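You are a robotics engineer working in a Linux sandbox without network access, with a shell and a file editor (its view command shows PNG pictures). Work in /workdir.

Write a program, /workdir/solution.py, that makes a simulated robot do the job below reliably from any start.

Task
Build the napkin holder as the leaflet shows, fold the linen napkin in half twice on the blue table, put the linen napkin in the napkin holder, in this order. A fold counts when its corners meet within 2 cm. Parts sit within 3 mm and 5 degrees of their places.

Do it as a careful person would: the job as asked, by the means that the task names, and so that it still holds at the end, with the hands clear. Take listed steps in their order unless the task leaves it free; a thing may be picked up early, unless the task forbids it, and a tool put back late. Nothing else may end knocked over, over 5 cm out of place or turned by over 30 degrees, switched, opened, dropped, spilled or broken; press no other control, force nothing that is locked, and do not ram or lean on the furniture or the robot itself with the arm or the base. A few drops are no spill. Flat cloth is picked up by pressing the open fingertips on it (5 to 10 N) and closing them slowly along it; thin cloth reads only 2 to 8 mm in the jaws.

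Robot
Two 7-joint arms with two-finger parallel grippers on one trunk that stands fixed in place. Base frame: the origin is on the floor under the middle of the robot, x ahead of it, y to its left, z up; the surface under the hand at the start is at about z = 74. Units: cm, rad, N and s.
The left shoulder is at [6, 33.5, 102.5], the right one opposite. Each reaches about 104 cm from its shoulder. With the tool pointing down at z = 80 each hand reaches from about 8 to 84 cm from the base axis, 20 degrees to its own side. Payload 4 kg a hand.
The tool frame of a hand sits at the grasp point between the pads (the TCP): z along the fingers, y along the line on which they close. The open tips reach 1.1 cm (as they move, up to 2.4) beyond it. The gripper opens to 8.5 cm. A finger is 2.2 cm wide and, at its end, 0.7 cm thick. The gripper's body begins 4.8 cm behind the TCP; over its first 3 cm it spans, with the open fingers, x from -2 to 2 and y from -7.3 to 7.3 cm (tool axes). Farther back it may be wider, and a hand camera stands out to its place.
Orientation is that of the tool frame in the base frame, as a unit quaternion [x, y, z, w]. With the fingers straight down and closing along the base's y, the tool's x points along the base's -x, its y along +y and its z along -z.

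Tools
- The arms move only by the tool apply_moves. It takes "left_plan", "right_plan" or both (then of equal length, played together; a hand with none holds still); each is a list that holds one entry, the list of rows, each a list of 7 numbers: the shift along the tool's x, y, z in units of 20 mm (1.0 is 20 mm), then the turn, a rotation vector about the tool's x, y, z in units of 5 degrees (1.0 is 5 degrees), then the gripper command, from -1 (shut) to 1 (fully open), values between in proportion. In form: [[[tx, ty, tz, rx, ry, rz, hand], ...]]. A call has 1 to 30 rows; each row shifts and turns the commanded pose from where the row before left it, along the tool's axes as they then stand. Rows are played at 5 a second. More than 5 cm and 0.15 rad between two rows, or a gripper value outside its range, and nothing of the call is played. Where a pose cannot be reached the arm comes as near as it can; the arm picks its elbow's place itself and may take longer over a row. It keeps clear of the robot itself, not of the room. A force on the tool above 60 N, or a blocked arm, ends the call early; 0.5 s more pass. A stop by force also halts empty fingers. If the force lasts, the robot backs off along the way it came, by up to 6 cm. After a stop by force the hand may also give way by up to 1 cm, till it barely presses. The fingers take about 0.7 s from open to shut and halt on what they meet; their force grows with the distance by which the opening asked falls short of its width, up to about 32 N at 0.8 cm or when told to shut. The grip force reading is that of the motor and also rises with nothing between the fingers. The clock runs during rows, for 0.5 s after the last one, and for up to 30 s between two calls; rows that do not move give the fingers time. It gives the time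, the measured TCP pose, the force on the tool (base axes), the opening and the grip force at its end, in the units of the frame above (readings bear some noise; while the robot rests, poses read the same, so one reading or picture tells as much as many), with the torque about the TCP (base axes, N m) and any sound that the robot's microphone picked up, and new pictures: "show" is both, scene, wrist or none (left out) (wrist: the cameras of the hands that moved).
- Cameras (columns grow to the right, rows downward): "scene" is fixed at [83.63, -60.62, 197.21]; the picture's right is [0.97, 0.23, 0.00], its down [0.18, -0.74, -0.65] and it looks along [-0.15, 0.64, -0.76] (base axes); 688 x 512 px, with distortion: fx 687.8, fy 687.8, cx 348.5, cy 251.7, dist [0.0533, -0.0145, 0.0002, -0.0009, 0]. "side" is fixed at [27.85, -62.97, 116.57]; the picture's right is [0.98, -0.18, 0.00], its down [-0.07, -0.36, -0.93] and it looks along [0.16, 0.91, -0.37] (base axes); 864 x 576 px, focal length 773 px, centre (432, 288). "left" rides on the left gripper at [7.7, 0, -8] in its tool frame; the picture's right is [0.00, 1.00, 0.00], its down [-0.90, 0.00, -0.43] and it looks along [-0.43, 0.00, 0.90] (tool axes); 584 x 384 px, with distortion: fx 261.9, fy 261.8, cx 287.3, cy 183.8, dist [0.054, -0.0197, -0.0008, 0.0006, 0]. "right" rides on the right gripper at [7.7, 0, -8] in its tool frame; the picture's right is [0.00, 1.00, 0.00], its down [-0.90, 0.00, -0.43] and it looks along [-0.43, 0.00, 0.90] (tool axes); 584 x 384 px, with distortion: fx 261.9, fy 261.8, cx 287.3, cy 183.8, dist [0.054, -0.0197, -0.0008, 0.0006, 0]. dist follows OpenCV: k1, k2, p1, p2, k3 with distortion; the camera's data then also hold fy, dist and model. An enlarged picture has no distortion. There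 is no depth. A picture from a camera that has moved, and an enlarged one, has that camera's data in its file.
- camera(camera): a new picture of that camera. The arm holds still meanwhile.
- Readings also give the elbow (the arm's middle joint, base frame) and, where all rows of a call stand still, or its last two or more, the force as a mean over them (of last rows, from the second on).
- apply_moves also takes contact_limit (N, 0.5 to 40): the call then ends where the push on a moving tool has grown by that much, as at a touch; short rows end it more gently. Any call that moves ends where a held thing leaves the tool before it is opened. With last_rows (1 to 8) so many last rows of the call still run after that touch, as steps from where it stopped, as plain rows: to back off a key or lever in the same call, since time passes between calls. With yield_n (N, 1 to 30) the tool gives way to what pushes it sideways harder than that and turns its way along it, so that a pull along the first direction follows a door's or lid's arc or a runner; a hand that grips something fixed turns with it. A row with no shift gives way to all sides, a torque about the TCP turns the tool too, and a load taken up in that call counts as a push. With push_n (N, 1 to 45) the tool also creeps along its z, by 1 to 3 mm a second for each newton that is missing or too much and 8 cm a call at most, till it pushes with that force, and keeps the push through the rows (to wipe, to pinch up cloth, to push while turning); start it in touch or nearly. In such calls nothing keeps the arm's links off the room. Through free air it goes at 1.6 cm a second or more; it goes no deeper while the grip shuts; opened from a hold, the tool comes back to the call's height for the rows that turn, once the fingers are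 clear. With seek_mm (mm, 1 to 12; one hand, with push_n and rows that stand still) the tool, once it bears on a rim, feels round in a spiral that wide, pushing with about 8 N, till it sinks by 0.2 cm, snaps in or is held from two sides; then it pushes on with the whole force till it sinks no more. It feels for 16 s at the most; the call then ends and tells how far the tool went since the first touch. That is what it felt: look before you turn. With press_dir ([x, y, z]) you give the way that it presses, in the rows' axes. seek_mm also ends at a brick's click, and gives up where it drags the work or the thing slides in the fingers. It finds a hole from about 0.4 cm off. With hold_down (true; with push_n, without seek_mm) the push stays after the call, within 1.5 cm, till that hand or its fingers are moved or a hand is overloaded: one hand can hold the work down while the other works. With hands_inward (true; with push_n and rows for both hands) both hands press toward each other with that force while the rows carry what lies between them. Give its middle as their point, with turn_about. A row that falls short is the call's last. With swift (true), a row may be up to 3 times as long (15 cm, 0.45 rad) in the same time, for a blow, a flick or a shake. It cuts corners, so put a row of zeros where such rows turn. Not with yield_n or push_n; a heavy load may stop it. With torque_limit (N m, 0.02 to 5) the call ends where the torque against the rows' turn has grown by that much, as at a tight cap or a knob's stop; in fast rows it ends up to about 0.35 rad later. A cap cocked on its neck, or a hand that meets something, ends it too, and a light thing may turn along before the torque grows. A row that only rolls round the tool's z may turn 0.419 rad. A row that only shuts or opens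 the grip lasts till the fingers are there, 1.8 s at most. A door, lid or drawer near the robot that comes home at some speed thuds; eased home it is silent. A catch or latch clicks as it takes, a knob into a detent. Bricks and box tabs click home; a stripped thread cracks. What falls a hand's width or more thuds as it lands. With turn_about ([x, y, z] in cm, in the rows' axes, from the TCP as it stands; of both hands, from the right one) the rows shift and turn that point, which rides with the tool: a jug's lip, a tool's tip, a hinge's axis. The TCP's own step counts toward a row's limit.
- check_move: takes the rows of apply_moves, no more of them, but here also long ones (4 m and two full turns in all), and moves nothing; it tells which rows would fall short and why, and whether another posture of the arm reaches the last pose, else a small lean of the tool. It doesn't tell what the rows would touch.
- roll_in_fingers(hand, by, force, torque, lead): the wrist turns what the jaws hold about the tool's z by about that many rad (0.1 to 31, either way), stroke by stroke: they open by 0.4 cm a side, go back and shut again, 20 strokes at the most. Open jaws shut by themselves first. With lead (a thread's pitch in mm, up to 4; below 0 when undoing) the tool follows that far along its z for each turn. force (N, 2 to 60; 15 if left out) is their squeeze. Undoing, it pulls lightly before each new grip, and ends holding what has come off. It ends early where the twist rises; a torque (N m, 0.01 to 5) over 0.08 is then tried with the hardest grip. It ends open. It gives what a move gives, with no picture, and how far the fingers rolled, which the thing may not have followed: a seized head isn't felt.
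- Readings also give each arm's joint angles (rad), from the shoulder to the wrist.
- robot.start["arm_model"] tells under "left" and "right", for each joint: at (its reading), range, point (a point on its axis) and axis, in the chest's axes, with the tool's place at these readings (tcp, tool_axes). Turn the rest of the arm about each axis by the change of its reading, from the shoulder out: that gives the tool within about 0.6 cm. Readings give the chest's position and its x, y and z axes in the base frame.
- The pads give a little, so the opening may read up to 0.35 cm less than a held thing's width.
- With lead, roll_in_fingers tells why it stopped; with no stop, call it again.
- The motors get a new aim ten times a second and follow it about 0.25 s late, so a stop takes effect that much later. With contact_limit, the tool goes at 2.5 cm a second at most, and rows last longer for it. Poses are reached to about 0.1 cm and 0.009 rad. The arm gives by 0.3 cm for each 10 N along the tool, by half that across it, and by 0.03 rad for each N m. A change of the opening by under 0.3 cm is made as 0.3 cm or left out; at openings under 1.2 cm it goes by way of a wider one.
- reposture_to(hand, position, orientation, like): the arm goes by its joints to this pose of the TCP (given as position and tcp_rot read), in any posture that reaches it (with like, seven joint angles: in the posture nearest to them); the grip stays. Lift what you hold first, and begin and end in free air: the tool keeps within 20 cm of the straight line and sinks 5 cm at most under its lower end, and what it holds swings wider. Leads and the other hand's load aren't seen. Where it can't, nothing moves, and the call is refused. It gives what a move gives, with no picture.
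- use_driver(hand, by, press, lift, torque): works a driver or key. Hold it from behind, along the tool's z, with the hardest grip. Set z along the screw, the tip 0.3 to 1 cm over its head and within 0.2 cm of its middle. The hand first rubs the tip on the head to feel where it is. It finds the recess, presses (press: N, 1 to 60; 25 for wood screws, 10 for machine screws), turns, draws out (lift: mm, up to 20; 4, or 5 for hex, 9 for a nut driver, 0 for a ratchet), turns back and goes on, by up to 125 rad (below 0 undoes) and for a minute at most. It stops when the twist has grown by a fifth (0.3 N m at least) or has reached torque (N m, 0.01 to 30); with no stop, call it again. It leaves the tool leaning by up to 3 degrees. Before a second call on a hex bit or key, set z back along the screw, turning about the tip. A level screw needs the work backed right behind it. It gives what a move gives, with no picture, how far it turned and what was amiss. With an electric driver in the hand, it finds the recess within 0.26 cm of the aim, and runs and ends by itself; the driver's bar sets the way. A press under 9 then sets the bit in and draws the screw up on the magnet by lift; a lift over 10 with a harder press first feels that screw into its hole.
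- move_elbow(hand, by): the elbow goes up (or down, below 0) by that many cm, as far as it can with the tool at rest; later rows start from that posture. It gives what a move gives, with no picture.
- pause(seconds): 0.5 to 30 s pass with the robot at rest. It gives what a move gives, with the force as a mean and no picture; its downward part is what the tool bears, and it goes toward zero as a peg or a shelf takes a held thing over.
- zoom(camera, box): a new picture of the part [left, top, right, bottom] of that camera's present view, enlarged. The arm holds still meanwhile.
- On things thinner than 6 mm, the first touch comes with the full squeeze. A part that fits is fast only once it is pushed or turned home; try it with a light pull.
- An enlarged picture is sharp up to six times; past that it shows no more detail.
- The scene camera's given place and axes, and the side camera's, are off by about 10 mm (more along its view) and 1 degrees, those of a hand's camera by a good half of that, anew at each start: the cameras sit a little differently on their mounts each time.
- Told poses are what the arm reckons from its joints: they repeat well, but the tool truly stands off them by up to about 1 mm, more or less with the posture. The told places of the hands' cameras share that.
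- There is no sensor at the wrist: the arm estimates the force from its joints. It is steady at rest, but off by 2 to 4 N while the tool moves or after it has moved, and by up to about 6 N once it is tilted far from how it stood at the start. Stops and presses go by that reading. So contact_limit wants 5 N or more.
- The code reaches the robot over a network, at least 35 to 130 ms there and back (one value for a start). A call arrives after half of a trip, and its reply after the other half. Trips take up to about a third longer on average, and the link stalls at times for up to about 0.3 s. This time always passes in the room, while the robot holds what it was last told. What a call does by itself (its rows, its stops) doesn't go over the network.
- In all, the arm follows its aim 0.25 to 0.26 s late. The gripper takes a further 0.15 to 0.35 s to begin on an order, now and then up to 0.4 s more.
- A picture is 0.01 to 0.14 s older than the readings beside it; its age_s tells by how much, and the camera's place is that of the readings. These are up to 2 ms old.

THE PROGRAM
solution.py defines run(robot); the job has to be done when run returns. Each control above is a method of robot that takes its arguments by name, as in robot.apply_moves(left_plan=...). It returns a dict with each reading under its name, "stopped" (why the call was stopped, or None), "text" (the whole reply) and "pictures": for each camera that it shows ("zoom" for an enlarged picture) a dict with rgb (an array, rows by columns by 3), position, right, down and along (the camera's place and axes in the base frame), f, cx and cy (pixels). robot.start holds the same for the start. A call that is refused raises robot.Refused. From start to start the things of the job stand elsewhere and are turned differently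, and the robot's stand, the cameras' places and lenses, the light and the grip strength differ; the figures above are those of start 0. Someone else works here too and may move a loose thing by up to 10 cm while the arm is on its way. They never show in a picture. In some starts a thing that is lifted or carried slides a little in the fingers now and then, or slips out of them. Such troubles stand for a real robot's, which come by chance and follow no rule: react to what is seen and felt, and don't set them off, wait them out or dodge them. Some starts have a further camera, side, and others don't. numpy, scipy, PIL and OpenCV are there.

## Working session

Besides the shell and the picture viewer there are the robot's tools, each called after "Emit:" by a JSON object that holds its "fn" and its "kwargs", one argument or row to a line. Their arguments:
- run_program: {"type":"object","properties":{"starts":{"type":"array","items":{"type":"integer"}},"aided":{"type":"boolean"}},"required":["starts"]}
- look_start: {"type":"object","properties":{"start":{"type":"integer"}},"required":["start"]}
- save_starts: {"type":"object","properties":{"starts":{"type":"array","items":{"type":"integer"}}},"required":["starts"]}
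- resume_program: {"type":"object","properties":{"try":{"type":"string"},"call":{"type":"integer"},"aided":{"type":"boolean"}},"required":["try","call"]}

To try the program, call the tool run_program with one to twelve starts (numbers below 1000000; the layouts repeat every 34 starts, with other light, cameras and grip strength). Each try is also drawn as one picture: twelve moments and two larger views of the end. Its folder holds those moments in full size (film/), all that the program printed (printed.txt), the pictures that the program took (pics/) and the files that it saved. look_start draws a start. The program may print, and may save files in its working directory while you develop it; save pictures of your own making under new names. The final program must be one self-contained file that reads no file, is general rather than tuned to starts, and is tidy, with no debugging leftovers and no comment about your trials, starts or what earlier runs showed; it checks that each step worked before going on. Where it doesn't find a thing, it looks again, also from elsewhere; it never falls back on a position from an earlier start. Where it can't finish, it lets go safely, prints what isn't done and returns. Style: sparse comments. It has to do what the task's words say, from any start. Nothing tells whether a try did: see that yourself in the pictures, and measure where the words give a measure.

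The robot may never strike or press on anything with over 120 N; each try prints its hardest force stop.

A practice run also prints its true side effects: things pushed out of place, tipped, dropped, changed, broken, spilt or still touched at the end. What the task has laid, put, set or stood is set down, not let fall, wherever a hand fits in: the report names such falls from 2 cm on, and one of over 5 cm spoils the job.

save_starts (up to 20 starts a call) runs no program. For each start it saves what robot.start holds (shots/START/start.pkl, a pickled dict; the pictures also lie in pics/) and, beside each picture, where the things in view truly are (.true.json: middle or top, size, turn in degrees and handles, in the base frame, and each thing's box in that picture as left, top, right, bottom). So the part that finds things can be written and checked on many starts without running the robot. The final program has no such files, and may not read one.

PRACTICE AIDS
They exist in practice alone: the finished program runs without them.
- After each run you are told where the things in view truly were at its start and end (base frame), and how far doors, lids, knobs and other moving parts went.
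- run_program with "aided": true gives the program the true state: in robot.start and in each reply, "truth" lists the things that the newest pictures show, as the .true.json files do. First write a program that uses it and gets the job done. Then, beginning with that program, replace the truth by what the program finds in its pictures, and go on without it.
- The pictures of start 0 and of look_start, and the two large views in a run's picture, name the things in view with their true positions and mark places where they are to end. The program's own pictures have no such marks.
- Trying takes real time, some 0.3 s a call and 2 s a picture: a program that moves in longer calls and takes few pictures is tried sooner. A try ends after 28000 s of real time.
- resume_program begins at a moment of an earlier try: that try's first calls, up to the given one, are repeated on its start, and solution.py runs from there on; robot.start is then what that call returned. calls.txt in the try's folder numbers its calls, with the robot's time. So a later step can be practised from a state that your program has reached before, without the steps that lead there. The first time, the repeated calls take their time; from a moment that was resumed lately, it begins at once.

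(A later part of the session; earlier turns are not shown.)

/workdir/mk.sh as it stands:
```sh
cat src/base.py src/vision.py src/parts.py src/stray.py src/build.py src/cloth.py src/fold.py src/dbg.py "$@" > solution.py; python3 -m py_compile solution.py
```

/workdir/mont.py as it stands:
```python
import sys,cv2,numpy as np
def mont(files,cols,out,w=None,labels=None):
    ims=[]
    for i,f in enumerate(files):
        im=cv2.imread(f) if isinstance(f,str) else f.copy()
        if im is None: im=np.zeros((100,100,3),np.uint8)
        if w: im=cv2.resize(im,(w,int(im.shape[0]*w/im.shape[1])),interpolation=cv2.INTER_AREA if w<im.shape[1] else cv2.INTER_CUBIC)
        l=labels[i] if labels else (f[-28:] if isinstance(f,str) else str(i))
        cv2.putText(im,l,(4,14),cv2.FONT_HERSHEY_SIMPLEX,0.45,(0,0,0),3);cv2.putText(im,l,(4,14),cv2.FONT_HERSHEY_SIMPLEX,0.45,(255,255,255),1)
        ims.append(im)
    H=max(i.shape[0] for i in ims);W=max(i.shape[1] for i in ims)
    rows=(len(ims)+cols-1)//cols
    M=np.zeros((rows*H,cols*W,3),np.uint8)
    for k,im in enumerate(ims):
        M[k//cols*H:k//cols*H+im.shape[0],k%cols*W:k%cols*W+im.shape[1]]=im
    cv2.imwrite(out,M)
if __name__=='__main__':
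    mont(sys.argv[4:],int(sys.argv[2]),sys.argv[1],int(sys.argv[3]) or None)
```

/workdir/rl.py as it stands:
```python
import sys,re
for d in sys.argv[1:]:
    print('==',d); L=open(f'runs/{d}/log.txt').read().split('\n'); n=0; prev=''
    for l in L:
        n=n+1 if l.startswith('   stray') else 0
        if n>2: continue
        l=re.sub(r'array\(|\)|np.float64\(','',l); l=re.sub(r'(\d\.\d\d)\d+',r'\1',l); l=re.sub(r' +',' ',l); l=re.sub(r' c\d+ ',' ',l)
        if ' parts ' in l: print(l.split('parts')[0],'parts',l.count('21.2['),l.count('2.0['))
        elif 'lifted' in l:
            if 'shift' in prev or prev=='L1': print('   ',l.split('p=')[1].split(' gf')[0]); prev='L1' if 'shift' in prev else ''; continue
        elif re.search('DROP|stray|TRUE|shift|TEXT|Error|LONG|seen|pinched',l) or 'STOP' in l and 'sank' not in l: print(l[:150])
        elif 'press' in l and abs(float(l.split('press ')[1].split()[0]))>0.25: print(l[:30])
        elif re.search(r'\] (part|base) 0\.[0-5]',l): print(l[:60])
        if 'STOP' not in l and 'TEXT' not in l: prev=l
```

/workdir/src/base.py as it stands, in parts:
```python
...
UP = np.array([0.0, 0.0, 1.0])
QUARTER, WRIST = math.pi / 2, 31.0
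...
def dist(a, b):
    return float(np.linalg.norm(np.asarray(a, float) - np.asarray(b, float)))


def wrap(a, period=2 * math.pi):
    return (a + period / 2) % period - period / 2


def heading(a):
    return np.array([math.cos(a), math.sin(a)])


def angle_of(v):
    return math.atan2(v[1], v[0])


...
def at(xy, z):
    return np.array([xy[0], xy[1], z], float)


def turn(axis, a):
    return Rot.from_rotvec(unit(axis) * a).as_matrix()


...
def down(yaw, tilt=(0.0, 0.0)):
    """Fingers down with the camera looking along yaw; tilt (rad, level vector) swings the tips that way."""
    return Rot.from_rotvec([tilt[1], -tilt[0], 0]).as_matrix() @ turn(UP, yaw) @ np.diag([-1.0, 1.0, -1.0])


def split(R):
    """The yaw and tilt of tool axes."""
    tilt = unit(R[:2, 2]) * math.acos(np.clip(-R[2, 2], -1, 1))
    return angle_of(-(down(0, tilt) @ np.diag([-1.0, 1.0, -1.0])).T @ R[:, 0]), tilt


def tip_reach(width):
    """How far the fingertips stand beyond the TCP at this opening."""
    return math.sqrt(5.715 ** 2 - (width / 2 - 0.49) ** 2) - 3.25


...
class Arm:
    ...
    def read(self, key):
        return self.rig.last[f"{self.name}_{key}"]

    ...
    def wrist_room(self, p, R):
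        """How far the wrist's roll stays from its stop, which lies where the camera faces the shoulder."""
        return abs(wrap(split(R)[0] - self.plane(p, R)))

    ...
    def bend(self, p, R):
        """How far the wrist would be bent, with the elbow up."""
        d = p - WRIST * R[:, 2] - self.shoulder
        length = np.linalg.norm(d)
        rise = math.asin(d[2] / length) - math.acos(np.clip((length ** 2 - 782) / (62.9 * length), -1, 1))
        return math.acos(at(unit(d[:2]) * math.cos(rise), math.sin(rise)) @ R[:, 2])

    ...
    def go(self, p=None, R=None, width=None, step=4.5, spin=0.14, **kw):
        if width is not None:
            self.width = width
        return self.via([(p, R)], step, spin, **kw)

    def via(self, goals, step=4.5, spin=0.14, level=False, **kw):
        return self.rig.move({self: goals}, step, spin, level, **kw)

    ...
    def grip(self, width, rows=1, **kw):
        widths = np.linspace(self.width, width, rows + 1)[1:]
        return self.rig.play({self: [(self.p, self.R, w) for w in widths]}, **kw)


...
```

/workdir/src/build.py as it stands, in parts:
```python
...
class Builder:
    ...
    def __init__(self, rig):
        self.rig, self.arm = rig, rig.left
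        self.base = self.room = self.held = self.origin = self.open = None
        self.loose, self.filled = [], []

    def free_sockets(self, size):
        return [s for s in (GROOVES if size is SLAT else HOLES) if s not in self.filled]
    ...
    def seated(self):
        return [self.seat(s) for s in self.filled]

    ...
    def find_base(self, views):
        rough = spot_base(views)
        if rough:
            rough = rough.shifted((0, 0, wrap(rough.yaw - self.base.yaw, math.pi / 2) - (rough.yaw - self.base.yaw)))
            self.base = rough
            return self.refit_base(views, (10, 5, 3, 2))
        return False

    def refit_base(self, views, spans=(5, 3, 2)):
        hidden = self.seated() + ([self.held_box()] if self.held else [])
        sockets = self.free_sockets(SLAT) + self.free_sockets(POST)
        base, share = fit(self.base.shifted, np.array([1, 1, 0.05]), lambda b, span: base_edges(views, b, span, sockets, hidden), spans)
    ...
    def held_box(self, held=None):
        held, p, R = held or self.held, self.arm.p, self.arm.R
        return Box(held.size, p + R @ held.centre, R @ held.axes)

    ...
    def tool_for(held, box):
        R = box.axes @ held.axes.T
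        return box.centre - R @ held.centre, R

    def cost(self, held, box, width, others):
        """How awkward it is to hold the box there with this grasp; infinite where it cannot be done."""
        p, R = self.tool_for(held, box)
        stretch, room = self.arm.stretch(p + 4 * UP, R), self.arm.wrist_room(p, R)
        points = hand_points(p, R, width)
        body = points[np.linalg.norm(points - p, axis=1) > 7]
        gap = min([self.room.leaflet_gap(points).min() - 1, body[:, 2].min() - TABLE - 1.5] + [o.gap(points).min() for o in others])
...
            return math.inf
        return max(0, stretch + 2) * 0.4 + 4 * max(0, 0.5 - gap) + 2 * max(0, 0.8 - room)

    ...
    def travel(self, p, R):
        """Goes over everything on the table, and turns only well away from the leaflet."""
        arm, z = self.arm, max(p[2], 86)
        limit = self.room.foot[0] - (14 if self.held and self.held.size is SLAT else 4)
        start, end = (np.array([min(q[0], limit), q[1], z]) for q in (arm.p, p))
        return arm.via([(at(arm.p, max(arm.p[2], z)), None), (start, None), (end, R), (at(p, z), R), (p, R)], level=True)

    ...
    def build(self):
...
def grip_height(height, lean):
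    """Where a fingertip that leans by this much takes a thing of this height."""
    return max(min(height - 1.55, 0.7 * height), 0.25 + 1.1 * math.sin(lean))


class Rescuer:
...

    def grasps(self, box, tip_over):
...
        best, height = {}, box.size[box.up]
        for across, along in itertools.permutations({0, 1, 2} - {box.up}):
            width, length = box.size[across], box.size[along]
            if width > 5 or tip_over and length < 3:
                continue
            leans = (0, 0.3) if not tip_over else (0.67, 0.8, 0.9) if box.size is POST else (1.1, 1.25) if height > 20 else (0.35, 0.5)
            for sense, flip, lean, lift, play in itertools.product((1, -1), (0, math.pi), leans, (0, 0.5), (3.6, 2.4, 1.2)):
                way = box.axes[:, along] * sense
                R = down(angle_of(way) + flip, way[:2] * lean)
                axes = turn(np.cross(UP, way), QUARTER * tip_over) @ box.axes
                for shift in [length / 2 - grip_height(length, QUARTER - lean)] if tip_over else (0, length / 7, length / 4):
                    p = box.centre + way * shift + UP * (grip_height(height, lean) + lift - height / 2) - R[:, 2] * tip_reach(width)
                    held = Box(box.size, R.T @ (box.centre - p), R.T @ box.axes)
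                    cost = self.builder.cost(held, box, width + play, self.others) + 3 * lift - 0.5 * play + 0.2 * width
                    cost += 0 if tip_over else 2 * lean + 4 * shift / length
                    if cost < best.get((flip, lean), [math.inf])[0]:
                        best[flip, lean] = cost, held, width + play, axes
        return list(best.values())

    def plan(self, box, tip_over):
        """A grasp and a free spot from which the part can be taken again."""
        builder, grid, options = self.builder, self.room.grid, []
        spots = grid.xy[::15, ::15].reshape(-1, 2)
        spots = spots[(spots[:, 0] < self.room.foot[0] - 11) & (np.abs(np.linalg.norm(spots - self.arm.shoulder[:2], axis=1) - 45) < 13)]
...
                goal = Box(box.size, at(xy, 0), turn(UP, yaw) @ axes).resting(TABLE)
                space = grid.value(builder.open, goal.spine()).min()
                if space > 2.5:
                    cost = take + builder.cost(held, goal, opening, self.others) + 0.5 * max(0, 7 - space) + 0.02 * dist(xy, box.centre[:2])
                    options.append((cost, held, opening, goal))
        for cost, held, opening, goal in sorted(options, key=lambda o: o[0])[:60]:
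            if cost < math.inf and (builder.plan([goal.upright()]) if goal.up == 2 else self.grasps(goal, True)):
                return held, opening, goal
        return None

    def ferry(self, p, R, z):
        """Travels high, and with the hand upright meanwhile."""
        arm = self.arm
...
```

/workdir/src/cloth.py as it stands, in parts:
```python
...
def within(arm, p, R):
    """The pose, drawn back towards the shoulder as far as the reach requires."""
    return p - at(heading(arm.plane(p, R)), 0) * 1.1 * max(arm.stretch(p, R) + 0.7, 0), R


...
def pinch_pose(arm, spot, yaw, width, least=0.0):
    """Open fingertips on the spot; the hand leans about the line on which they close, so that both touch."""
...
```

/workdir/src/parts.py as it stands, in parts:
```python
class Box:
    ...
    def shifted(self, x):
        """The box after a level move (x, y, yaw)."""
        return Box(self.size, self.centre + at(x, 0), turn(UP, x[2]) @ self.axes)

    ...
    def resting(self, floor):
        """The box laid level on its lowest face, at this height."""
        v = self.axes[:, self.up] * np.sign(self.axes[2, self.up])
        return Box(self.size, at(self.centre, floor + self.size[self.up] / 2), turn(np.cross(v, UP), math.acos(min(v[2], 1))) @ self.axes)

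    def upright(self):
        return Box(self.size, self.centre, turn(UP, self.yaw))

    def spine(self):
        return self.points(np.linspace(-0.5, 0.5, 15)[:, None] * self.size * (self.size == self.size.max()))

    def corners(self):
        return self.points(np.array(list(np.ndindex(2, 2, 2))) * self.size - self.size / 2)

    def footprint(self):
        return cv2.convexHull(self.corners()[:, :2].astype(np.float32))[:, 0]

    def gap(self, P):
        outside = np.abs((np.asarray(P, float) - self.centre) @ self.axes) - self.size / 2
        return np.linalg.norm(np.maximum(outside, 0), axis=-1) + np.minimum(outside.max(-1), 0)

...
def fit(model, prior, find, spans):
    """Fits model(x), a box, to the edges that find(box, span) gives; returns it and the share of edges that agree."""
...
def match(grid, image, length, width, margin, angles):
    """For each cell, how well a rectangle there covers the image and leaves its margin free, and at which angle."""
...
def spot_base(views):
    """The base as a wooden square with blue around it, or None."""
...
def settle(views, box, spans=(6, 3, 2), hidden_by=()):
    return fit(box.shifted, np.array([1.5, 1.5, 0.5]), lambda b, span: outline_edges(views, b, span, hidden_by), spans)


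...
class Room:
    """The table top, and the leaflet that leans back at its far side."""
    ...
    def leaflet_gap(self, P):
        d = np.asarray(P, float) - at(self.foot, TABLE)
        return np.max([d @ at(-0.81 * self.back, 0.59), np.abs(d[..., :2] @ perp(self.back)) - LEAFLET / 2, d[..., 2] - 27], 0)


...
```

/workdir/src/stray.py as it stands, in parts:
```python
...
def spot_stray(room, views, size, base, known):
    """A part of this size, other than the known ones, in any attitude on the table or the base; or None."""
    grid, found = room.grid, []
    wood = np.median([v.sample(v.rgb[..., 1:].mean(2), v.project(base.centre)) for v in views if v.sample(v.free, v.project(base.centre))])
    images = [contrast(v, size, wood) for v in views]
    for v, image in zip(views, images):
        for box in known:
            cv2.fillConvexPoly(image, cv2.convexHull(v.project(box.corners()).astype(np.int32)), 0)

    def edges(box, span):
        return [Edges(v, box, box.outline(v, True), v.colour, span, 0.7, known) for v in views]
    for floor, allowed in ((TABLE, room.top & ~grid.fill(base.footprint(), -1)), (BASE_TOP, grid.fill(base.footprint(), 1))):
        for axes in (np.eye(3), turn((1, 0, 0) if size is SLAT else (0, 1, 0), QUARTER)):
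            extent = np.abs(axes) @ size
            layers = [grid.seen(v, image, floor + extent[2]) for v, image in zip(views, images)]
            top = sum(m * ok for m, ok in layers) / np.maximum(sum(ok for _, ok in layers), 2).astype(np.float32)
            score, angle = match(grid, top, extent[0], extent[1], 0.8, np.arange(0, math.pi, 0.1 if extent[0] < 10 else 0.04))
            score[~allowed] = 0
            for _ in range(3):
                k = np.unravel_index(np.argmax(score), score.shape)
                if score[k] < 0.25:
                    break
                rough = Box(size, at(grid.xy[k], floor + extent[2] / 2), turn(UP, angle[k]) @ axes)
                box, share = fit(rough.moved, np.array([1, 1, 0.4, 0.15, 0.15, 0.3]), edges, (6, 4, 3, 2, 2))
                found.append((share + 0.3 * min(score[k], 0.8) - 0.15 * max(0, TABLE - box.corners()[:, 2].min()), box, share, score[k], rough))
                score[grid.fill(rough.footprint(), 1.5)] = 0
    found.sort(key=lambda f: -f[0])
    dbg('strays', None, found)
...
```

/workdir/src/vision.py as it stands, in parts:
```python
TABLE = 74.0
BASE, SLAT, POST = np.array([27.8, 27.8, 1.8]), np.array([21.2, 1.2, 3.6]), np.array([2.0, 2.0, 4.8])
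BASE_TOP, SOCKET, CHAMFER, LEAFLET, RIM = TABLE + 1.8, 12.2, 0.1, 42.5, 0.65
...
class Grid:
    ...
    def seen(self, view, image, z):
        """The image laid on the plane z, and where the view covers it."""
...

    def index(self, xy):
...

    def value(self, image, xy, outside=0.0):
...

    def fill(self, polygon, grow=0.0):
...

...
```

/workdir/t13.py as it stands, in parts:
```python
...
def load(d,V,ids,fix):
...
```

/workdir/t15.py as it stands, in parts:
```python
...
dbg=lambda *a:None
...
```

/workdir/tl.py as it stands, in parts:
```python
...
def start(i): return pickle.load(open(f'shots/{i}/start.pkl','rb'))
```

```bash
cd /workdir; python3 rl.py 059_start4 | tail -12; python3 rl.py 059_start11 059_start27 059_start31 | grep -v 'stray 0\.[0-7]' | cut -c1-125
```

```text
    [51.71 42.16 76.59] F=[ 0.3 -0.6 0.8] w=3.6
[459s v73]  parts 0 4
 TRUE side slat [54.5, 41.2, 74.6] -21.0 90
 stray 1.18 0.95 1.35 [54.52 41.14 74.54] [ 0. 1. -0.]
 stray 0.67 0.54 0.43 [57.72 21.29 77.55] [-0.01 0.17 0.98]
[459s v73] shift True [54.53 41.13 74.6 ] [45.5 54.5 84.6] 7.2 (2.76, [-0.33, 0.13] (2.76, [ 1.14, -0.44]
    [59.3 39.29 76.79] F=[1.2 1.3 0.8] w=3.6
    [43.48 55.26 89.77] F=[ 3.1 -2. 4.2] w=3.6
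[500s v73] shift True [45.5 54.5 84.6] [54.5 59. 75.8] 4.8 (1.19, [0.4 , 1.02] (-2.64, [0.41, 0.23]
    [44.65 52.2 90. ] F=[ 1.2 -2. 4.1] w=1.2
    [49.76 56.42 78.16] F=[ 1.9 -2.5 2.9] w=1.2
DROP 2.0 3 7 [70.03 17.92 87.31]
== 059_start11
[39s v13]  parts 3 4
DROP 21.2 3 11 [53.86 17.79 86.44]
[88s v23]  parts 2 3
 TRUE corner post [52.5, 29.4, 76.4] -152.0 0
 TRUE side slat [51.1, 31.2, 76.9] -117.0 6
 stray 1.11 0.87 0.92 [51.14 31.26 76.91] [-0.11 -0.01 0.99]
[88s v23] shift False [51.14 31.26 77.6 ] [45.5 45.5 75.8] 4.8 (1.09, [-0., 0.] (1.09, [0., 0.]
    [51.17 31.28 81.31] F=[-0.4 0.5 4.4] w=0.0
    [51.17 31.28 81.31] F=[-0.4 0.5 4.4] w=0.0
 STOP stopped in row 5 (left hand: the held thing left the tool; the commanded pose is now the measured one
[180s v35]  parts 0 3
 TRUE corner post [52.5, 29.4, 76.4] -151.0 0
 TRUE side slat [51.1, 31.2, 76.9] -118.0 6
 TRUE side slat [57.6, 53.4, 74.6] -9.0 90
 stray 1.10 0.86 0.98 [51.07 31.27 76.9 ] [-0.11 -0.02 0.99]
 stray 1.09 0.86 1.27 [57.57 53.39 74.6 ] [-0. 1. 0.03]
[180s v35] shift False [51.07 31.27 76.9 ] [41. 36.5 75.8] 4.8 (1.09, [-0., -0.] (1.44, [-0., -0.]
    [51.07 31.26 81.27] F=[ 0.2 -1. 4.4] w=0.0
    [51.07 31.26 81.27] F=[ 0.2 -1. 4.4] w=0.0
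[238s v44]  parts 0 4
 TRUE side slat [48.0, 32.6, 74.6] -127.0 90
 TRUE side slat [57.6, 53.4, 74.6] -9.0 90
 stray 1.08 0.84 1.34 [47.96 32.65 74.62] [ 0. 1. -0.]
 stray 1.07 0.85 1.25 [57.58 53.4 74.58] [-0. 1. 0.03]
[238s v44] shift True [47.95 32.64 74.6 ] [63.5 41. 84.6] 7.2 (-2.21, [-0.21, -0.28] (-2.21, [0.73, 0.98]
    [50.84 36.65 76.75] F=[-1.3 0.2 2.4] w=3.61
    [62.13 39.41 89.67] F=[-3. 2. -1.1] w=3.61
[273s v44] shift True [63.5 41. 84.6] [50. 63.5 75.8] 4.8 (-0.64, [ 0.88, -0.66] (2.84, [ 0.45, -0.14]
    [61.55 42.42 90.01] F=[-3.8 1.8 0. ] w=1.22
    [44.96 65.11 78.16] F=[-1.1 1. 0.4] w=1.22
[365s v55]  parts 0 4
 TRUE side slat [57.6, 53.4, 74.6] -9.0 90
 stray 1.05 0.84 1.26 [57.61 53.4 74.55] [-0.01 1. 0.03]
[365s v55] shift True [57.62 53.4 74.6 ] [59. 41. 84.6] 7.2 (2.98, [ 0.35, -0.05] (-0.85, [ 0.8 , -0.92]
    [52.67 54.15 76.83] F=[-1.3 0. -0.8] w=3.61
    [57.6 42.71 89.64] F=[-2.9 0. 2. ] w=3.61
[407s v55] shift True [59. 41. 84.6] [54.5 36.5 75.8] 4.8 (0.71, [0.83, 0.72] (-3.12, [0.47, 0.01]
    [57.17 39.39 90.06] F=[-2.7 1.5 -2.8] w=1.22
    [49.06 36.4 78.31] F=[-0.2 0.2 -0.4] w=1.22
DROP 21.2 5 6 [61.51 14.96 86.4 ]
[487s v65]  parts 0 4
 TRUE side slat [59.1, 16.5, 79.0] -18.0 172
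[500s v67] seen area 0.22 M [53.97 77.38] a -0.43 size 24.68 16.36 hidden 0 K [[56.5,72.1,74.1],[63.3,69.0,74.9],[61.3,79.0,7
[510s v67] pinched l [54.09 78.58 74.3 ] lean 0.00 F 8.4 w 0.34
[534s v72]  parts 0 4
 TRUE side slat [59.1, 16.5, 79.0] -18.0 172
[564s v81]  parts 0 4
 TRUE side slat [59.1, 16.5, 79.0] -18.0 172
[578s v83] seen area 0.17 M [53.8 84.02] a -0.35 size 16.21 16.85 hidden 0 K [[53.9,86.6,74.1],[60.4,79.6,75.4],[58.4,85.0,77
[588s v83] pinched l [53.65 87.09 74.63] lean 0.06 F 9.2 w 0.65
[611s v88]  parts 0 4
 TRUE side slat [59.1, 16.5, 79.0] -18.0 172
[642s v97]  parts 0 4
 TRUE side slat [59.1, 16.5, 79.0] -18.0 172
[655s v99] seen area 0.16 M [52.75 66.29] a 0.16 size 14.81 17.65 hidden 0 K [[54.1,74.2,74.1],[59.5,64.8,75.8],[56.1,67.1,75
[665s v99] pinched l [52.76 68.32 74.41] lean 0.00 F 7.1 w 0.53
[686s v104]  parts 0 4
 TRUE side slat [59.1, 16.5, 79.0] -18.0 172
== 059_start27
[35s v13]  parts 3 4
DROP 21.2 6 13 [48.99 17.4 86.38]
[82s v23]  parts 2 4
 TRUE side slat [52.9, 29.2, 75.9] -108.0 91
 stray 1.06 0.84 1.33 [52.88 29.33 75.77] [-0.12 0.99 -0. ]
 stray 0.95 0.82 0.87 [52.91 29.36 75.68] [-0.12 0.95 0.28]
[82s v23] shift False [52.88 29.33 76.4 ] [50. 54.5 74.6] 7.2 (1.25, [-0., -0.] (1.60, [-0., 0.]
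    [52.94 29.34 78.41] F=[1.2 0.6 2.8] w=3.6
 STOP stopped in row 7 (left hand: the held thing left the tool; the commanded pose is now the measured one
    [50.03 54.57 77.5 ] F=[0.3 0.2 1.9] w=0.0
[170s v27] base 0.45 err [ 0.21 -0.19 0. ] 1 tilt 0/0.0
[214s v38]  parts 0 4
 TRUE side slat [51.4, 54.5, 74.6] -96.0 90
 stray 1.13 0.91 1.46 [51.28 54.66 74.53] [0.01 1. 0.01]
 stray 1.06 0.88 0.82 [51.29 54.67 74.58] [0. 0.98 0.2 ]
[214s v38] shift False [51.27 54.66 74.6 ] [41. 41. 74.6] 7.2 (1.47, [0., 0.] (2.52, [0., 0.]
    [51.33 54.61 76.6 ] F=[0.7 0.3 0.5] w=3.6
    [41.1 40.98 76.61] F=[ 0.5 -0.2 0.8] w=3.6
[280s v47]  parts 0 4
 TRUE side slat [41.1, 40.9, 74.6] -35.0 90
 stray 1.08 0.88 1.33 [41. 40.98 74.43] [-0. 1. -0.03]
[280s v47] shift True [41. 41. 74.6] [45.5 50. 84.6] 7.2 (2.53, [-0.29, 0.2 ] (-2.00, [0.51, 1.11]
    [45.14 38.11 76.81] F=[ 1.1 -1.8 1.6] w=3.6
    [44.56 47.99 89.65] F=[ 1.4 -2.2 1.8] w=3.6
[323s v47] shift True [45.5 50. 84.6] [54.5 50. 75.8] 4.8 (-0.43, [ 1. , -0.46] (2.00, [ 0.2 , -0.43]
    [43.32 51.09 89.95] F=[1.3 1.1 1.1] w=1.2
    [52.2 54.81 78.03] F=[0.3 0.4 0.6] w=1.2
DROP 21.2 6 9 [51.95 17.67 86.4 ]
[399s v57]  parts 0 4
 TRUE side slat [51.5, 27.0, 74.6] 149.0 90
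 stray 1.09 0.87 1.21 [51.47 27.15 74.57] [-0. 1. -0.05]
[399s v57] shift True [51.47 27.15 74.6 ] [50. 41. 84.6] 7.2 (2.60, [-0.3 , 0.18] (2.60, [ 1.05, -0.62]
    [55.64 23.83 77.79] F=[-5.6 -6.6 10.8] w=1.08
 STOP stopped in row 4 (left hand: the held thing left the tool; the commanded pose is now the measured one
    [46.9 42.02 94.36] F=[ 1.7 0.7 -0.2] w=0.0
[460s v66] base 0.57 err [-0.06 0.54 -0.5 ] 1 tilt 2/0.0
[460s v66]  parts 0 4
 TRUE side slat [55.9, 10.2, 77.2] -119.0 2
 TRUE side slat [52.4, 28.8, 74.6] 152.0 90
 TRUE side slat [39.4, 5.4, 76.7] -29.0 2
 stray 1.13 0.90 0.77 [39.32 5.39 76.49] [-0. 0. 1.]
 stray 1.07 0.90 0.55 [39.32 5.39 76.49] [-0. 0. 1.]
[460s v66] shift False [39.32 5.39 76.49] [45.5 45.5 75.8] 4.8 (2.63, [-0., -0.] (2.63, [-0., -0.]
    [39.3 5.47 79.24] F=[ 0. -0.2 0.1] w=1.2
    [45.47 45.63 78.37] F=[ 0.4 -0.3 0.5] w=1.2
[506s v68] base 0.47 err [ 0.5 0.86 -0.5 ] 0 tilt 2/0.0
[557s v79] base 0.53 err [-0.08 0.38 -0.5 ] 1 tilt 2/0.0
[557s v79]  parts 1 4
 TRUE side slat [55.9, 10.2, 77.2] -119.0 2
 TRUE side slat [52.4, 28.8, 74.6] 152.0 90
[572s v81] base 0.42 err [ 0.53 0.84 -0.5 ] 0 tilt 2/0.0
[623s v92] base 0.51 err [-0.01 0.32 -0.5 ] 1 tilt 2/0.0
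[623s v92]  parts 1 4
 TRUE side slat [55.9, 10.2, 77.2] -119.0 2
 TRUE side slat [52.4, 28.8, 74.6] 152.0 90
[639s v94] base 0.47 err [ 0.47 0.81 -0.5 ] 0 tilt 2/0.0
== 059_start31
 TEXT right hand out of reach, approached as far as the arm can: row 6 (row 6: joint 4 at its end (1 is at the shoulder; shor
 TEXT right hand out of reach, approached as far as the arm can: row 11 (row 11: joint 4 at its end (1 is at the shoulder; sh
 TEXT right hand out of reach, approached as far as the arm can: row 4 (row 4: joint 4 at its end (1 is at the shoulder; shor
[39s v13]  parts 3 4
DROP 21.2 5 11 [50.53 28.31 86.37]
[116s v25]  parts 1 3
 TRUE corner post [44.3, 50.8, 75.0] -110.0 90
 TRUE side slat [45.4, 36.8, 77.2] 99.0 8
 stray 1.13 0.90 1.14 [45.41 36.81 77.13] [-0.13 0.02 0.99]
 stray 0.85 0.61 0.91 [45.57 35.77 77.25] [-0.13 0.02 0.99]
[116s v25] shift False [45.41 36.81 77.6 ] [41. 68. 75.8] 4.8 (1.73, [ 0., -0.] (2.78, [ 0., -0.]
    [45.44 36.79 80.28] F=[1.5 0.6 0.2] w=1.2
    [41. 67.99 78.83] F=[0.4 0.3 0.8] w=1.2
DROP 21.2 6 11 [53.1 25.16 86.4 ]
[224s v37]  parts 0 3
 TRUE corner post [44.3, 50.8, 75.0] -110.0 90
 TRUE side slat [52.5, 36.3, 80.4] 79.0 2
[236s v39] seen area 0.22 M [43.87 82.46] a -0.43 size 24.58 16.07 hidden 0 K [[46.5,77.1,74.1],[53.3,74.0,74.9],[51.3,84.0,7
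[245s v39] pinched l [44.14 83.53 74.18] lean 0.00 F 7.1 w 0.36
[268s v44]  parts 0 3
 TRUE corner post [44.3, 50.8, 75.0] -110.0 90
 TRUE side slat [52.5, 36.3, 80.4] 79.0 2
[296s v53]  parts 0 2
 TRUE corner post [34.8, 64.1, 76.4] -40.0 0
 TRUE corner post [44.3, 50.8, 75.0] -110.0 90
 TRUE side slat [52.5, 36.3, 80.4] 79.0 2
[308s v55] seen area 0.18 M [43.23 90.28] a 0.00 size 15.90 19.05 hidden 24 K [[43.4,89.0,74.1],[51.1,84.2,74.9],[46.9,91.0,7
[318s v55] pinched l [43.43 91.96 74.23] lean 0.00 F 7.0 w 0.95
[344s v60]  parts 0 3
 TRUE corner post [44.3, 50.8, 75.0] -110.0 90
 TRUE side slat [52.5, 36.3, 80.4] 79.0 2
[374s v69]  parts 0 3
 TRUE corner post [44.3, 50.8, 75.0] -110.0 90
 TRUE side slat [52.5, 36.3, 80.4] 79.0 2
[386s v71] seen area 0.16 M [41.73 73.04] a -0.22 size 13.14 21.18 hidden 0 K [[44.6,80.4,74.3],[48.7,76.8,74.1],[44.7,72.4,7
[395s v71] pinched l [42.05 74.69 74.34] lean 0.00 F 7.8 w 0.81
[418s v76]  parts 0 3
 TRUE corner post [44.3, 50.8, 75.0] -110.0 90
 TRUE side slat [52.5, 36.3, 80.4] 79.0 2
[448s v85]  parts 0 3
 TRUE corner post [44.3, 50.8, 75.0] -110.0 90
 TRUE side slat [52.5, 36.3, 80.4] 79.0 2
[461s v87] seen area 0.15 M [41.67 79.52] a 0.03 size 12.24 20.47 hidden 0 K [[42.3,87.0,74.2],[41.9,83.8,74.1],[45.7,80.6,77
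[470s v87] pinched l [41.97 81.63 74.25] lean 0.00 F 9.3 w 0.92
[496s v92]  parts 0 3
 TRUE corner post [44.3, 50.8, 75.0] -110.0 90
 TRUE side slat [52.5, 36.3, 80.4] 79.0 2
[526s v101]  parts 0 2
 TRUE corner post [34.8, 64.1, 76.4] -40.0 0
 TRUE corner post [44.3, 50.8, 75.0] -110.0 90
 TRUE side slat [52.5, 36.3, 80.4] 79.0 2
[539s v103] seen area 0.14 M [41.24 86.93] a -0.01 size 12.77 20.11 hidden 0 K [[43.7,94.6,74.1],[42.1,90.7,74.1],[44.8,88.3,
[550s v103] pinched l [41.88 88.78 74.3 ] lean 0.00 F 7.8 w 0.92
[575s v108]  parts 0 2
 TRUE corner post [34.8, 64.1, 76.4] -40.0 0
 TRUE corner post [44.3, 50.8, 75.0] -110.0 90
 TRUE side slat [52.5, 36.3, 80.4] 79.0 2
[605s v117]  parts 0 2
 TRUE corner post [34.8, 64.1, 76.4] -40.0 0
 TRUE corner post [44.3, 50.8, 75.0] -110.0 90
 TRUE side slat [52.5, 36.3, 80.4] 79.0 2
[618s v119] seen area 0.15 M [40.83 69.3 ] a -0.13 size 13.27 21.13 hidden 0 K [[44.2,76.6,74.3],[41.6,73.4,74.1],[44.3,70.5,
[628s v119] pinched l [41.21 70.71 74.23] lean 0.00 F 7.7 w 0.84
[650s v124]  parts 0 2
 TRUE corner post [55.2, 43.4, 76.4] 180.0 2
 TRUE corner post [44.3, 50.8, 75.0] -110.0 90
 TRUE side slat [52.5, 36.3, 80.4] 79.0 2
```

```bash
cd /workdir; grep -h 'TEXT left' runs/059_start8/log.txt runs/059_start10/log.txt | cut -c140-330 | sed -n '1p;12,13p'; python3 - <<'EOF'
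exec(open('/workdir/src/base.py').read())
a=Arm(None,'left')
for p,R in (((47.9+1.2,32.8,76.7),down(-3.03,(-0.5,-0.05))),((55.4+1.5,36.5,77),down(-3.12,(-0.67,-0.01)))):
    for b in (0,3,7): q=np.array(p)-R[:,2]*b; print(round(a.bend(q,R),2),end=' ')
    print()
for p,R in (((59.3,39.3,76.8),down(2.76,(-0.33,0.13))),((55.64,23.8,76.8),down(2.6,(-0.3,0.18))),((45.1,38.1,76.8),down(2.53,(-0.29,0.2)))):
    print('ok',round(a.bend(np.array(p)-R[:,2]*7,R),2))
import pickle
V=pickle.load(open('/workdir/runs/059_start8/views.pkl','rb'))
print(pickle.load(open('/workdir/shots/0/start.pkl','rb'))['arm_model']['left'].keys())
m=pickle.load(open('/workdir/shots/0/start.pkl','rb'))['arm_model']['left']
print([j['range'] for j in m['joints']] if 'joints' in m else m)
EOF
```

```text
and 0.052 rad) [-0.06  0.87 -0.05  0.67 -0.    2.05 -0.09] [ 1.22 -0.49  0.73  1.99  0.32  1.53  0.07] [ 56.19  34.03 102.95] [ 26.14 -34.08 107.82] ['move:995', 'ferry:985', 'via:161', 'move
and 0.017 rad) [-0.02  1.15  0.13  0.6  -0.07  2.05  0.08] [ 1.22 -0.49  0.72  1.99  0.32  1.53  0.07] [56.39 36.39 89.72] [ 26.06 -34.06 107.87] ['move:995', 'ferry:985', 'via:161', 'move:19
and 0.0 rad) [-0.02  1.13  0.13  0.61 -0.07  2.05  0.08] [ 1.22 -0.49  0.72  1.99  0.32  1.53  0.07] [56.34 36.42 90.38] [ 26.05 -34.07 107.87] ['survey:640', 'view_from:628', 'via:161', 'mov
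1.31 1.4 1.52 
1.87 2.03 2.3 
ok 1.53
ok 1.45
ok 1.11
dict_keys(['at', 'range', 'point', 'axis', 'slides', 'tcp', 'tool_axes'])
{'at': [-0.01868, 0.14364, 0.36442, 1.56434, -0.05201, 1.44251, -2.75378], 'range': [[-3.05433, 3.05433], [-2.19911, 2.19911], [-3.05433, 3.05433], [0.03491, 2.53073], [-3.05433, 3.05433], [-2.04204, 2.04204], [-3.05433, 3.05433]], 'point': [[6.0, 33.0, -12.84], [5.99, 33.54, 0.0], [8.99, 34.23, 20.82], [12.23, 33.7, 41.61], [31.62, 40.89, 38.92], [41.36, 44.83, 37.57], [41.38, 44.81, 20.83]], 'axis': [[0.0, 0.0, -1.0], [-0.0187, 0.9998, 0.0], [0.1431, 0.0027, 0.9897], [-0.37, 0.9276, 0.051], [0.9188, 0.3735, -0.1274], [-0.3767, 0.9263, -0.0006], [0.0008, -0.0003, -1.0]], 'slides': [False, False, False, False, False, False, False], 'tcp': [41.39, 44.8, 6.62], 'tool_axes': [[-1.0, 0.0016, -0.0008], [0.0016, 1.0, -0.0003], [0.0008, -0.0003, -1.0]]}
```

```bash
cd /workdir; python3 - <<'EOF'
exec(open('/workdir/src/base.py').read())
a=Arm(None,'left')
print(a.bend(np.array([56.39,36.39,89.72]),down(-3.12,(-0.66,-0.01))),a.bend(np.array([56.19,34.03,102.95]),down(-3.03,(-0.448,-0.05))))

s=open('/workdir/src/build.py').read()
s=s.replace('''    def cost(self, held, box, width, others):''','''    def cost(self, held, box, width, others, least=-0.35):''')
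s=s.replace('''        if not -44 < stretch < 0.5 or room < 0.4 or gap < -0.35 or self.arm.bend(p, R) > 1.95 or p[0] - WRIST * R[0, 2] < 13:
''','''        bend = max(self.arm.bend(q, R) for q in (p + UP * 6, p - R[:, 2] * 7))
        if not -44 < stretch < 0.5 or room < 0.4 or gap < least or bend > 1.97 or p[0] - WRIST * R[0, 2] < 13:
''')
s=s.replace('''        rough = spot_base(views)
        if rough:
            rough = rough.shifted((0, 0, wrap(rough.yaw - self.base.yaw, math.pi / 2) - (rough.yaw - self.base.yaw)))
            self.base = rough
            return self.refit_base(views, (10, 5, 3, 2))
        return False

    def refit_base(self, views, spans=(5, 3, 2)):
        hidden = self.seated() + ([self.held_box()] if self.held else [])
''','''        before, rough = self.base, spot_base(views)
        if rough:
            self.base = rough.shifted((0, 0, wrap(rough.yaw - before.yaw, QUARTER) - (rough.yaw - before.yaw)))
            if self.refit_base(views, (10, 5, 3, 2)):
                return True
        self.base = before
        return self.refit_base(views)

    def refit_base(self, views, spans=(5, 3, 2)):
        hidden = self.seated() + ([self.held_box()] if self.held else [])
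''')
s=s.replace("self.loose, self.filled = [], []\n","self.loose, self.filled = [], []\n        self.chance = np.random.default_rng(0)\n")
old=s[s.index("    def grasps(self, box, tip_over):"):]
s=s.replace(old,'''    def grasps(self, box, tip_over):
        """The cost, the grasp, the opening and the part's axes afterwards for the best way to take it at each lean."""
        best, height = {}, box.size[box.up]
        for across, along in itertools.permutations({0, 1, 2} - {box.up}):
            width, length = box.size[across], box.size[along]
            if width > 5 or tip_over and length < 3:
                continue
            leans = (0, 0.3) if not tip_over else (0.67, 0.8, 0.9) if box.size is POST else (1.1, 1.25) if height > 20 else (0.35, 0.5)
            for sense, flip, lean, lift, play in itertools.product((1, -1), (0, math.pi), leans, (0, 0.4), (3.6, 2.4, 1.2)):
                way = box.axes[:, along] * sense
                R = down(angle_of(way) + flip, way[:2] * lean)
                axes = turn(np.cross(UP, way), QUARTER * tip_over) @ box.axes
                for shift in [length / 2 - grip_height(length, QUARTER - lean)] if tip_over else (0, length / 7, length / 3.5):
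                    p = box.centre + way * shift + UP * (grip_height(height, lean) + lift - height / 2) - R[:, 2] * tip_reach(width)
                    held = Box(box.size, R.T @ (box.centre - p), R.T @ box.axes)
                    cost = self.builder.cost(held, box, width + play, self.others, 0.15) + 3 * lift - 0.5 * play + 0.2 * width
                    # A little chance keeps a grasp that failed from being chosen again and again.
                    cost += self.builder.chance.uniform(0, 0.8) + (0 if tip_over else 2 * lean + 3 * shift / length)
                    if cost < best.get((flip, lean), [math.inf])[0]:
                        best[flip, lean] = cost, held, width + play, axes
        return list(best.values())

    def plan(self, box, tip_over):
        """A grasp and a free spot from which the part can be taken again."""
        builder, grid, options = self.builder, self.room.grid, []
        spots = grid.xy[::15, ::15].reshape(-1, 2)
        spots = spots[(spots[:, 0] < self.room.foot[0] - 11) & (np.abs(np.linalg.norm(spots - self.arm.shoulder[:2], axis=1) - 45) < 13)]
        for take, held, opening, axes in self.grasps(box, tip_over):
            for xy, yaw in itertools.product(spots[np.argsort(-grid.value(builder.open, spots))[:20]], np.arange(18) * math.pi / 9):
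                goal = Box(box.size, at(xy, 0), turn(UP, yaw) @ axes).resting(TABLE)
                space = grid.value(builder.open, goal.spine()).min()
                if space > 2.5:
                    cost = take + builder.cost(held, goal, opening, self.others) + 0.5 * max(0, 8 - space) + 0.02 * dist(xy, box.centre[:2])
                    options.append((cost, held, opening, goal))
        for cost, held, opening, goal in sorted(options, key=lambda o: o[0])[:60]:
            if cost < math.inf and (builder.plan([goal.upright()]) if goal.up == 2 else len(self.grasps(goal, True)) > 1):
                return held, opening, goal
        return None

    def rise(self, z):
        self.arm.via([(self.arm.p + UP * 6, None)] * bool(self.builder.held) + [within(self.arm, at(self.arm.p, z), down(split(self.arm.R)[0]))], level=True)

    def ferry(self, p, R, z):
        """Travels high, and with the hand upright meanwhile."""
        self.rise(max(z, self.arm.p[2]))
        self.builder.travel(*within(self.arm, at(p, z), down(split(R)[0])))
        self.arm.via([(p, R)], 3, level=True)

    def move(self, box, tip_over, held, opening, goal):
        """Takes the part and sets it down at the goal; tells whether that worked, or gives None if the fingers did not get around it."""
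        builder, arm = self.builder, self.arm
        p, R = builder.tool_for(held, box)
        z = 103 if tip_over and box.size is SLAT else 92
        dbg('shift', builder, tip_over, box.centre, goal.centre, opening, split(R), split(builder.tool_for(held, goal)[1]))
        arm.width = opening
        self.ferry(p - R[:, 2] * 7, R, z)
        arm.go(p - R[:, 2] * 3.5, R)
        if arm.go(p, R, step=0.6, contact_limit=8):
            arm.go(arm.p + UP * 0.2)
        done = None
        if dist(arm.p, p) < (0.4 if tip_over else 0.8):
            arm.grip(0, rows=5)
            arm.grip(0)
            dbg('lifted', builder)
            width = arm.opening
            if width > 0.8:
                builder.held = Box(box.size, R.T @ (box.centre - arm.p), R.T @ box.axes)
                p, R = builder.tool_for(builder.held, goal)
                self.ferry(p + UP * 5, R, z)
                arm.go(p + UP * (1 if tip_over else 2.5), R, step=2)
                arm.go(p - UP * 1.5, R, step=0.3, contact_limit=8)
                done = abs(arm.opening - np.abs(held.axes[1]) @ box.size) < 0.35
            dbg('lifted', builder)
            builder.held = None
            arm.grip(min(max(width, 1.2) + 2, opening), rows=6)
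        arm.go(arm.p - arm.R[:, 2] * 7, step=2)
        self.rise(z)
        return done

    def nudge(self, box):
        """Drags a hemmed-in part into the open, with the shut fingertips on its top."""
        arm, room = self.arm, self.room
        walls = [o for o in self.others if o.corners()[:, 2].max() > box.corners()[:, 2].min() + 0.8]

        def space(shift):
            moved = box.spine() + at(shift, 0)
            gaps = [o.gap(moved - at(shift, 0) * t).min() for o in walls for t in (0, 0.5)]
            return np.sum(np.minimum(gaps, 4)) + 9 * room.grid.value(room.top, moved).min() - 0.1 * dist(moved[7, :2], (room.near + 18, 35))
        shift = at(max((heading(a) * 4 for a in np.arange(16) * math.pi / 8), key=space), 0)
        spot = at(box.centre + shift * 0.06, box.centre[2] + box.size[box.up] / 2)
        along = angle_of(box.spine()[-1] - box.centre)
        poses = [pinch_pose(arm, spot, along + flip, 0) for flip in (0, math.pi)]
        p, R = max(poses, key=lambda pose: arm.wrist_room(*pose))
        dbg('nudge', self.builder, box.centre, shift)
        arm.width = 0
        self.ferry(p + UP * 5, R, 90)
        arm.go(p + UP * 1.2, R)
        arm.go(p - UP, R, step=0.3, contact_limit=6)
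        arm.rig.play({arm: [(arm.p + shift * t, R, 0) for t in np.r_[0, 0, np.linspace(0, 1, 12)]]}, push_n=6, press_dir=[*map(float, -R[2])])
        arm.go(arm.p + UP * 6)

    def rescue(self, box, views):
        bottom = box.centre[2] - box.size[box.up] / 2
        on_table = bottom < TABLE + 0.5 and all(o.gap(box.resting(TABLE).spine()).min() > 0.5 for o in self.others)
        box = box.resting(TABLE if on_table else BASE_TOP if abs(bottom - BASE_TOP) < 0.5 else max(bottom, TABLE))
        if on_table and box.up != 2:
            box = settle(views, box, (3, 2), self.others[:-1])[0]
        for _ in range(2):
            plan = on_table and box.up != 2 and self.plan(box, True)
            tip_over, plan = bool(plan), plan or self.plan(box, False)
            done = self.move(box, tip_over, *plan) if plan else None
            if done is None and box.size[box.up] < 5:
                self.nudge(box)
            if done and plan[-1].up == 2:
                self.builder.loose.append(plan[-1].upright())
            if not (done and tip_over and plan[-1].up == 0):
                return
            box = plan[-1]
''')
open('/workdir/src/build.py','w').write(s)

s=open('/workdir/src/stray.py').read()
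old=s[s.index("    for floor, allowed in"):]
s=s.replace(old,'''    allowed = room.top & (room.leaflet_gap(np.dstack([grid.xy, np.full(room.top.shape, TABLE)])) > 1.5) | grid.fill(base.footprint(), 1)
    floors = (TABLE, BASE_TOP, BASE_TOP + 1.4, BASE_TOP + 2.8) if size is SLAT else (TABLE, BASE_TOP)
    for floor, axes in itertools.product(floors, (np.eye(3), turn((1, 0, 0) if size is SLAT else (0, 1, 0), QUARTER))):
        extent = np.abs(axes) @ size
        layers = [grid.seen(v, image, floor + extent[2]) for v, image in zip(views, images)]
        top = sum(m * ok for m, ok in layers) / np.maximum(sum(ok for _, ok in layers), 2).astype(np.float32)
        score, angle = match(grid, top, extent[0], extent[1], 0.8, np.arange(0, math.pi, 0.1 if extent[0] < 10 else 0.04))
        score[~allowed] = 0
        for _ in range(2 if size is SLAT else 4):
            k = np.unravel_index(np.argmax(score), score.shape)
            if score[k] < 0.25:
                break
            rough = Box(size, at(grid.xy[k], floor + extent[2] / 2), turn(UP, angle[k]) @ axes)
            box, share = fit(rough.moved, np.array([1, 1, 0.4, 0.15, 0.15, 0.3]), edges, (6, 4, 3, 2, 2))
            if all(np.median(o.gap(box.spine())) > 0.2 for o in known):
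                found.append((share + 0.3 * min(score[k], 0.8) - 0.15 * max(0, TABLE - box.corners()[:, 2].min()), box, share, score[k], rough))
            score[grid.fill(rough.footprint(), 1.5)] = 0
    found.sort(key=lambda f: -f[0])
    dbg('strays', None, found)
    return found[0][1] if found and found[0][0] > 0.87 else None
''')
open('/workdir/src/stray.py','w').write(s)
EOF
sh mk.sh exp.py; python3 undef.py; python3 t15.py; cat > t16.py <<'EOF'
exec(open('t13.py').read().split("if __name__")[0])
from multiprocessing import Pool
cv2.setNumThreads(1)
def one(a):
    d,v=a; V=pickle.load(open(f'runs/{d}/views.pkl','rb')); fix={w['arm']:w['fix'] for w in V}; S=V[v]['state']
    views=load(d,V,range(v-8,v+1),fix); room=Room(load(d,V,range(14),fix))
    mk=lambda x:Box({21.2:SLAT,2.0:POST,27.8:BASE}[x['size'][0]],x['centre'],x['axes'])
    known=[mk(x) for x in S['known']]; o=''
    T={tuple(t['centre']):t for w in V[v-8:v+1] for t in w['truth'] or [] if t['name'] in ('side slat','corner post') and 'centre' in t}
    for size,name in ((SLAT,'side slat'),(POST,'corner post')):
        miss=[t for t in T.values() if t['name']==name and all(dist(t['centre'],b.centre)>0.5 for b in known)]
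        spot_stray(room,views,size,mk(S['base']),known)
        good=[f for f in F if any(dist(f[1].centre,t['centre'])<2.5 for t in miss)]; bad=[f for f in F if not any(f is g for g in good)]
        if miss: o+=f" {name[-4:]} "+(f"{good[0][0]:.2f} err {min(dist(good[0][1].centre,t['centre']) for t in miss):.1f}" if good else 'MISSED')
        if bad and bad[0][0]>0.78: o+=f" FALSE {name[-4:]} {bad[0][0]:.2f} {bad[0][1].centre.round(0)}"
    return f'{d} {v}{o}'
jobs=[]
for d in sorted(glob.glob(f'runs/{sys.argv[1]}_start*')):
    V=pickle.load(open(d+'/views.pkl','rb')); seen=set()
    for v,w in enumerate(V):
        if 'state' in w and v>20 and w['p'][2]<100:
            key=frozenset(tuple(np.round(t['centre'])) for x in V[v-8:v+1] for t in x['truth'] or [] if 'centre' in t and t['name'] in('side slat','corner post'))
            if key not in seen: seen.add(key); jobs.append((d[5:],v))
with Pool(10) as p: print('\n'.join(p.map(one,jobs)))
EOF
OMP_NUM_THREADS=1 python3 t16.py 059
```

```text
2.0598777829811636 2.0607636721966616
undefined {'LIMIT', 'SWEEPS'}
self.? set()
unused ['make_room']
6 2.0 0 [48. 55. 75.] NONE -2.67 0 76 0.0s
13 2.0 0 [48. 56. 75.] NONE 0.41 0 79 0.0s
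22 21.2 0 [36. 48. 75.] NONE -1.66 4 68 1.1s
2 2.0 0 [47. 59. 75.] NONE 0.55 0 79 0.0s
4 2.0 0 [54. 47. 75.] NONE -2.8 1 73 0.1s
14 2.0 0 [46. 56. 75.] NONE -2.69 0 79 0.0s
059_start1 23 slat MISSED FALSE slat 0.89 [54.  3. 78.]
059_start1 37
059_start1 53 FALSE post 0.87 [62. -9. 76.]
059_start10 25 slat 1.11 err 0.0 FALSE slat 0.90 [49.  1. 77.]
059_start10 37 FALSE slat 0.86 [49.  1. 76.]
059_start10 51 post 1.07 err 0.2
059_start10 64 post 1.13 err 0.1 FALSE post 0.92 [56. -8. 78.]
059_start11 23 slat 1.11 err 0.1 post 0.75 err 0.2
059_start11 35 slat 1.10 err 0.1 post 0.74 err 0.3
059_start11 44 slat 1.08 err 0.1
059_start11 55 slat 1.06 err 0.1 FALSE post 0.78 [61. -6. 76.]
059_start11 65 slat 1.04 err 0.1 FALSE slat 0.86 [77. 50. 76.]
059_start12 25 slat 1.10 err 0.1
059_start12 37
059_start12 55 post 0.99 err 0.2
059_start14 25 slat 1.18 err 0.1 FALSE slat 0.86 [53.  2. 78.]
059_start14 37 FALSE slat 0.90 [53.  2. 78.]
059_start14 51 post 1.05 err 0.2
059_start14 64 post 1.10 err 0.1
059_start2 23 slat 1.15 err 0.2 FALSE slat 0.91 [54. -2. 77.]
059_start2 35 slat 1.14 err 0.2 FALSE slat 0.92 [54. -2. 77.]
059_start2 51
059_start27 23 slat 1.07 err 0.2
059_start27 38 slat 1.13 err 0.2 FALSE post 0.81 [86. 17. 76.]
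059_start27 47 slat 1.08 err 0.2 FALSE post 0.93 [86. 15. 77.]
059_start27 57 slat 1.09 err 0.2 FALSE post 0.86 [86. 16. 76.]
059_start27 66 slat 1.13 err 0.2 FALSE post 0.79 [87. 15. 77.]
059_start27 79 slat 0.79 err 0.2
059_start31 25 slat 1.13 err 0.1 post 0.99 err 0.2 FALSE post 0.80 [57. -5. 75.]
059_start31 37 slat 1.16 err 0.1 post 1.07 err 0.1 FALSE post 0.80 [57. -5. 76.]
059_start4 23 slat 1.12 err 0.1
059_start4 37 slat 1.08 err 0.1
059_start4 46 slat 1.10 err 0.1
059_start4 73 slat 1.18 err 0.1
059_start5 23 slat 1.08 err 0.1
059_start5 37 slat 1.20 err 0.1
059_start5 49
059_start6 25 FALSE slat 0.95 [54.  6. 78.] FALSE post 0.79 [57. -9. 77.]
059_start6 37 slat 1.10 err 0.1
059_start6 49 slat 1.18 err 0.1
059_start6 61 FALSE slat 0.78 [75. 54. 77.] post 1.21 err 0.1
059_start8 25 slat 1.15 err 0.1 FALSE slat 0.84 [72. 45. 77.] post 0.74 err 0.2 FALSE post 0.81 [93. 20. 77.]
059_start8 36 slat 1.11 err 0.1 FALSE slat 0.82 [72. 45. 77.] post 0.75 err 0.2 FALSE post 0.86 [93. 20. 76.]
```

```bash
cd /workdir; python3 rl.py 059_start1 | head -12; python3 mont.py v/m.png 2 0 runs/059_start1/v02{0,1,2,3}.png
```

```text
== 059_start1
 TEXT right hand out of reach, approached as far as the arm can: row 6 (row 6: joint 4 at its end (1 is at the shoulder; short by 2.0 cm and 0.01 rad 
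 TEXT right hand out of reach, approached as far as the arm can: row 11 (row 11: joint 4 at its end (1 is at the shoulder; short by 0.4 cm and 0.03 ra
 TEXT right hand out of reach, approached as far as the arm can: row 9 (row 9: joint 4 at its end (1 is at the shoulder; short by 1.7 cm and 0.10 rad 
[41s v13]  parts 3 4
DROP 21.2 3 9 [60.93 19.13 86.34]
[88s v23]  parts 3 4
 TRUE side slat [59.5, 35.4, 77.0] -76.0 6
DROP 21.2 1 13 [62.12 51.21 86.36]
[185s v37]  parts 1 4
DROP 2.0 6 13 [60.34 15.24 87.23]
 STOP stopped in row 5 (left hand: the held thing left the tool; the commanded pose is now the measured one
```

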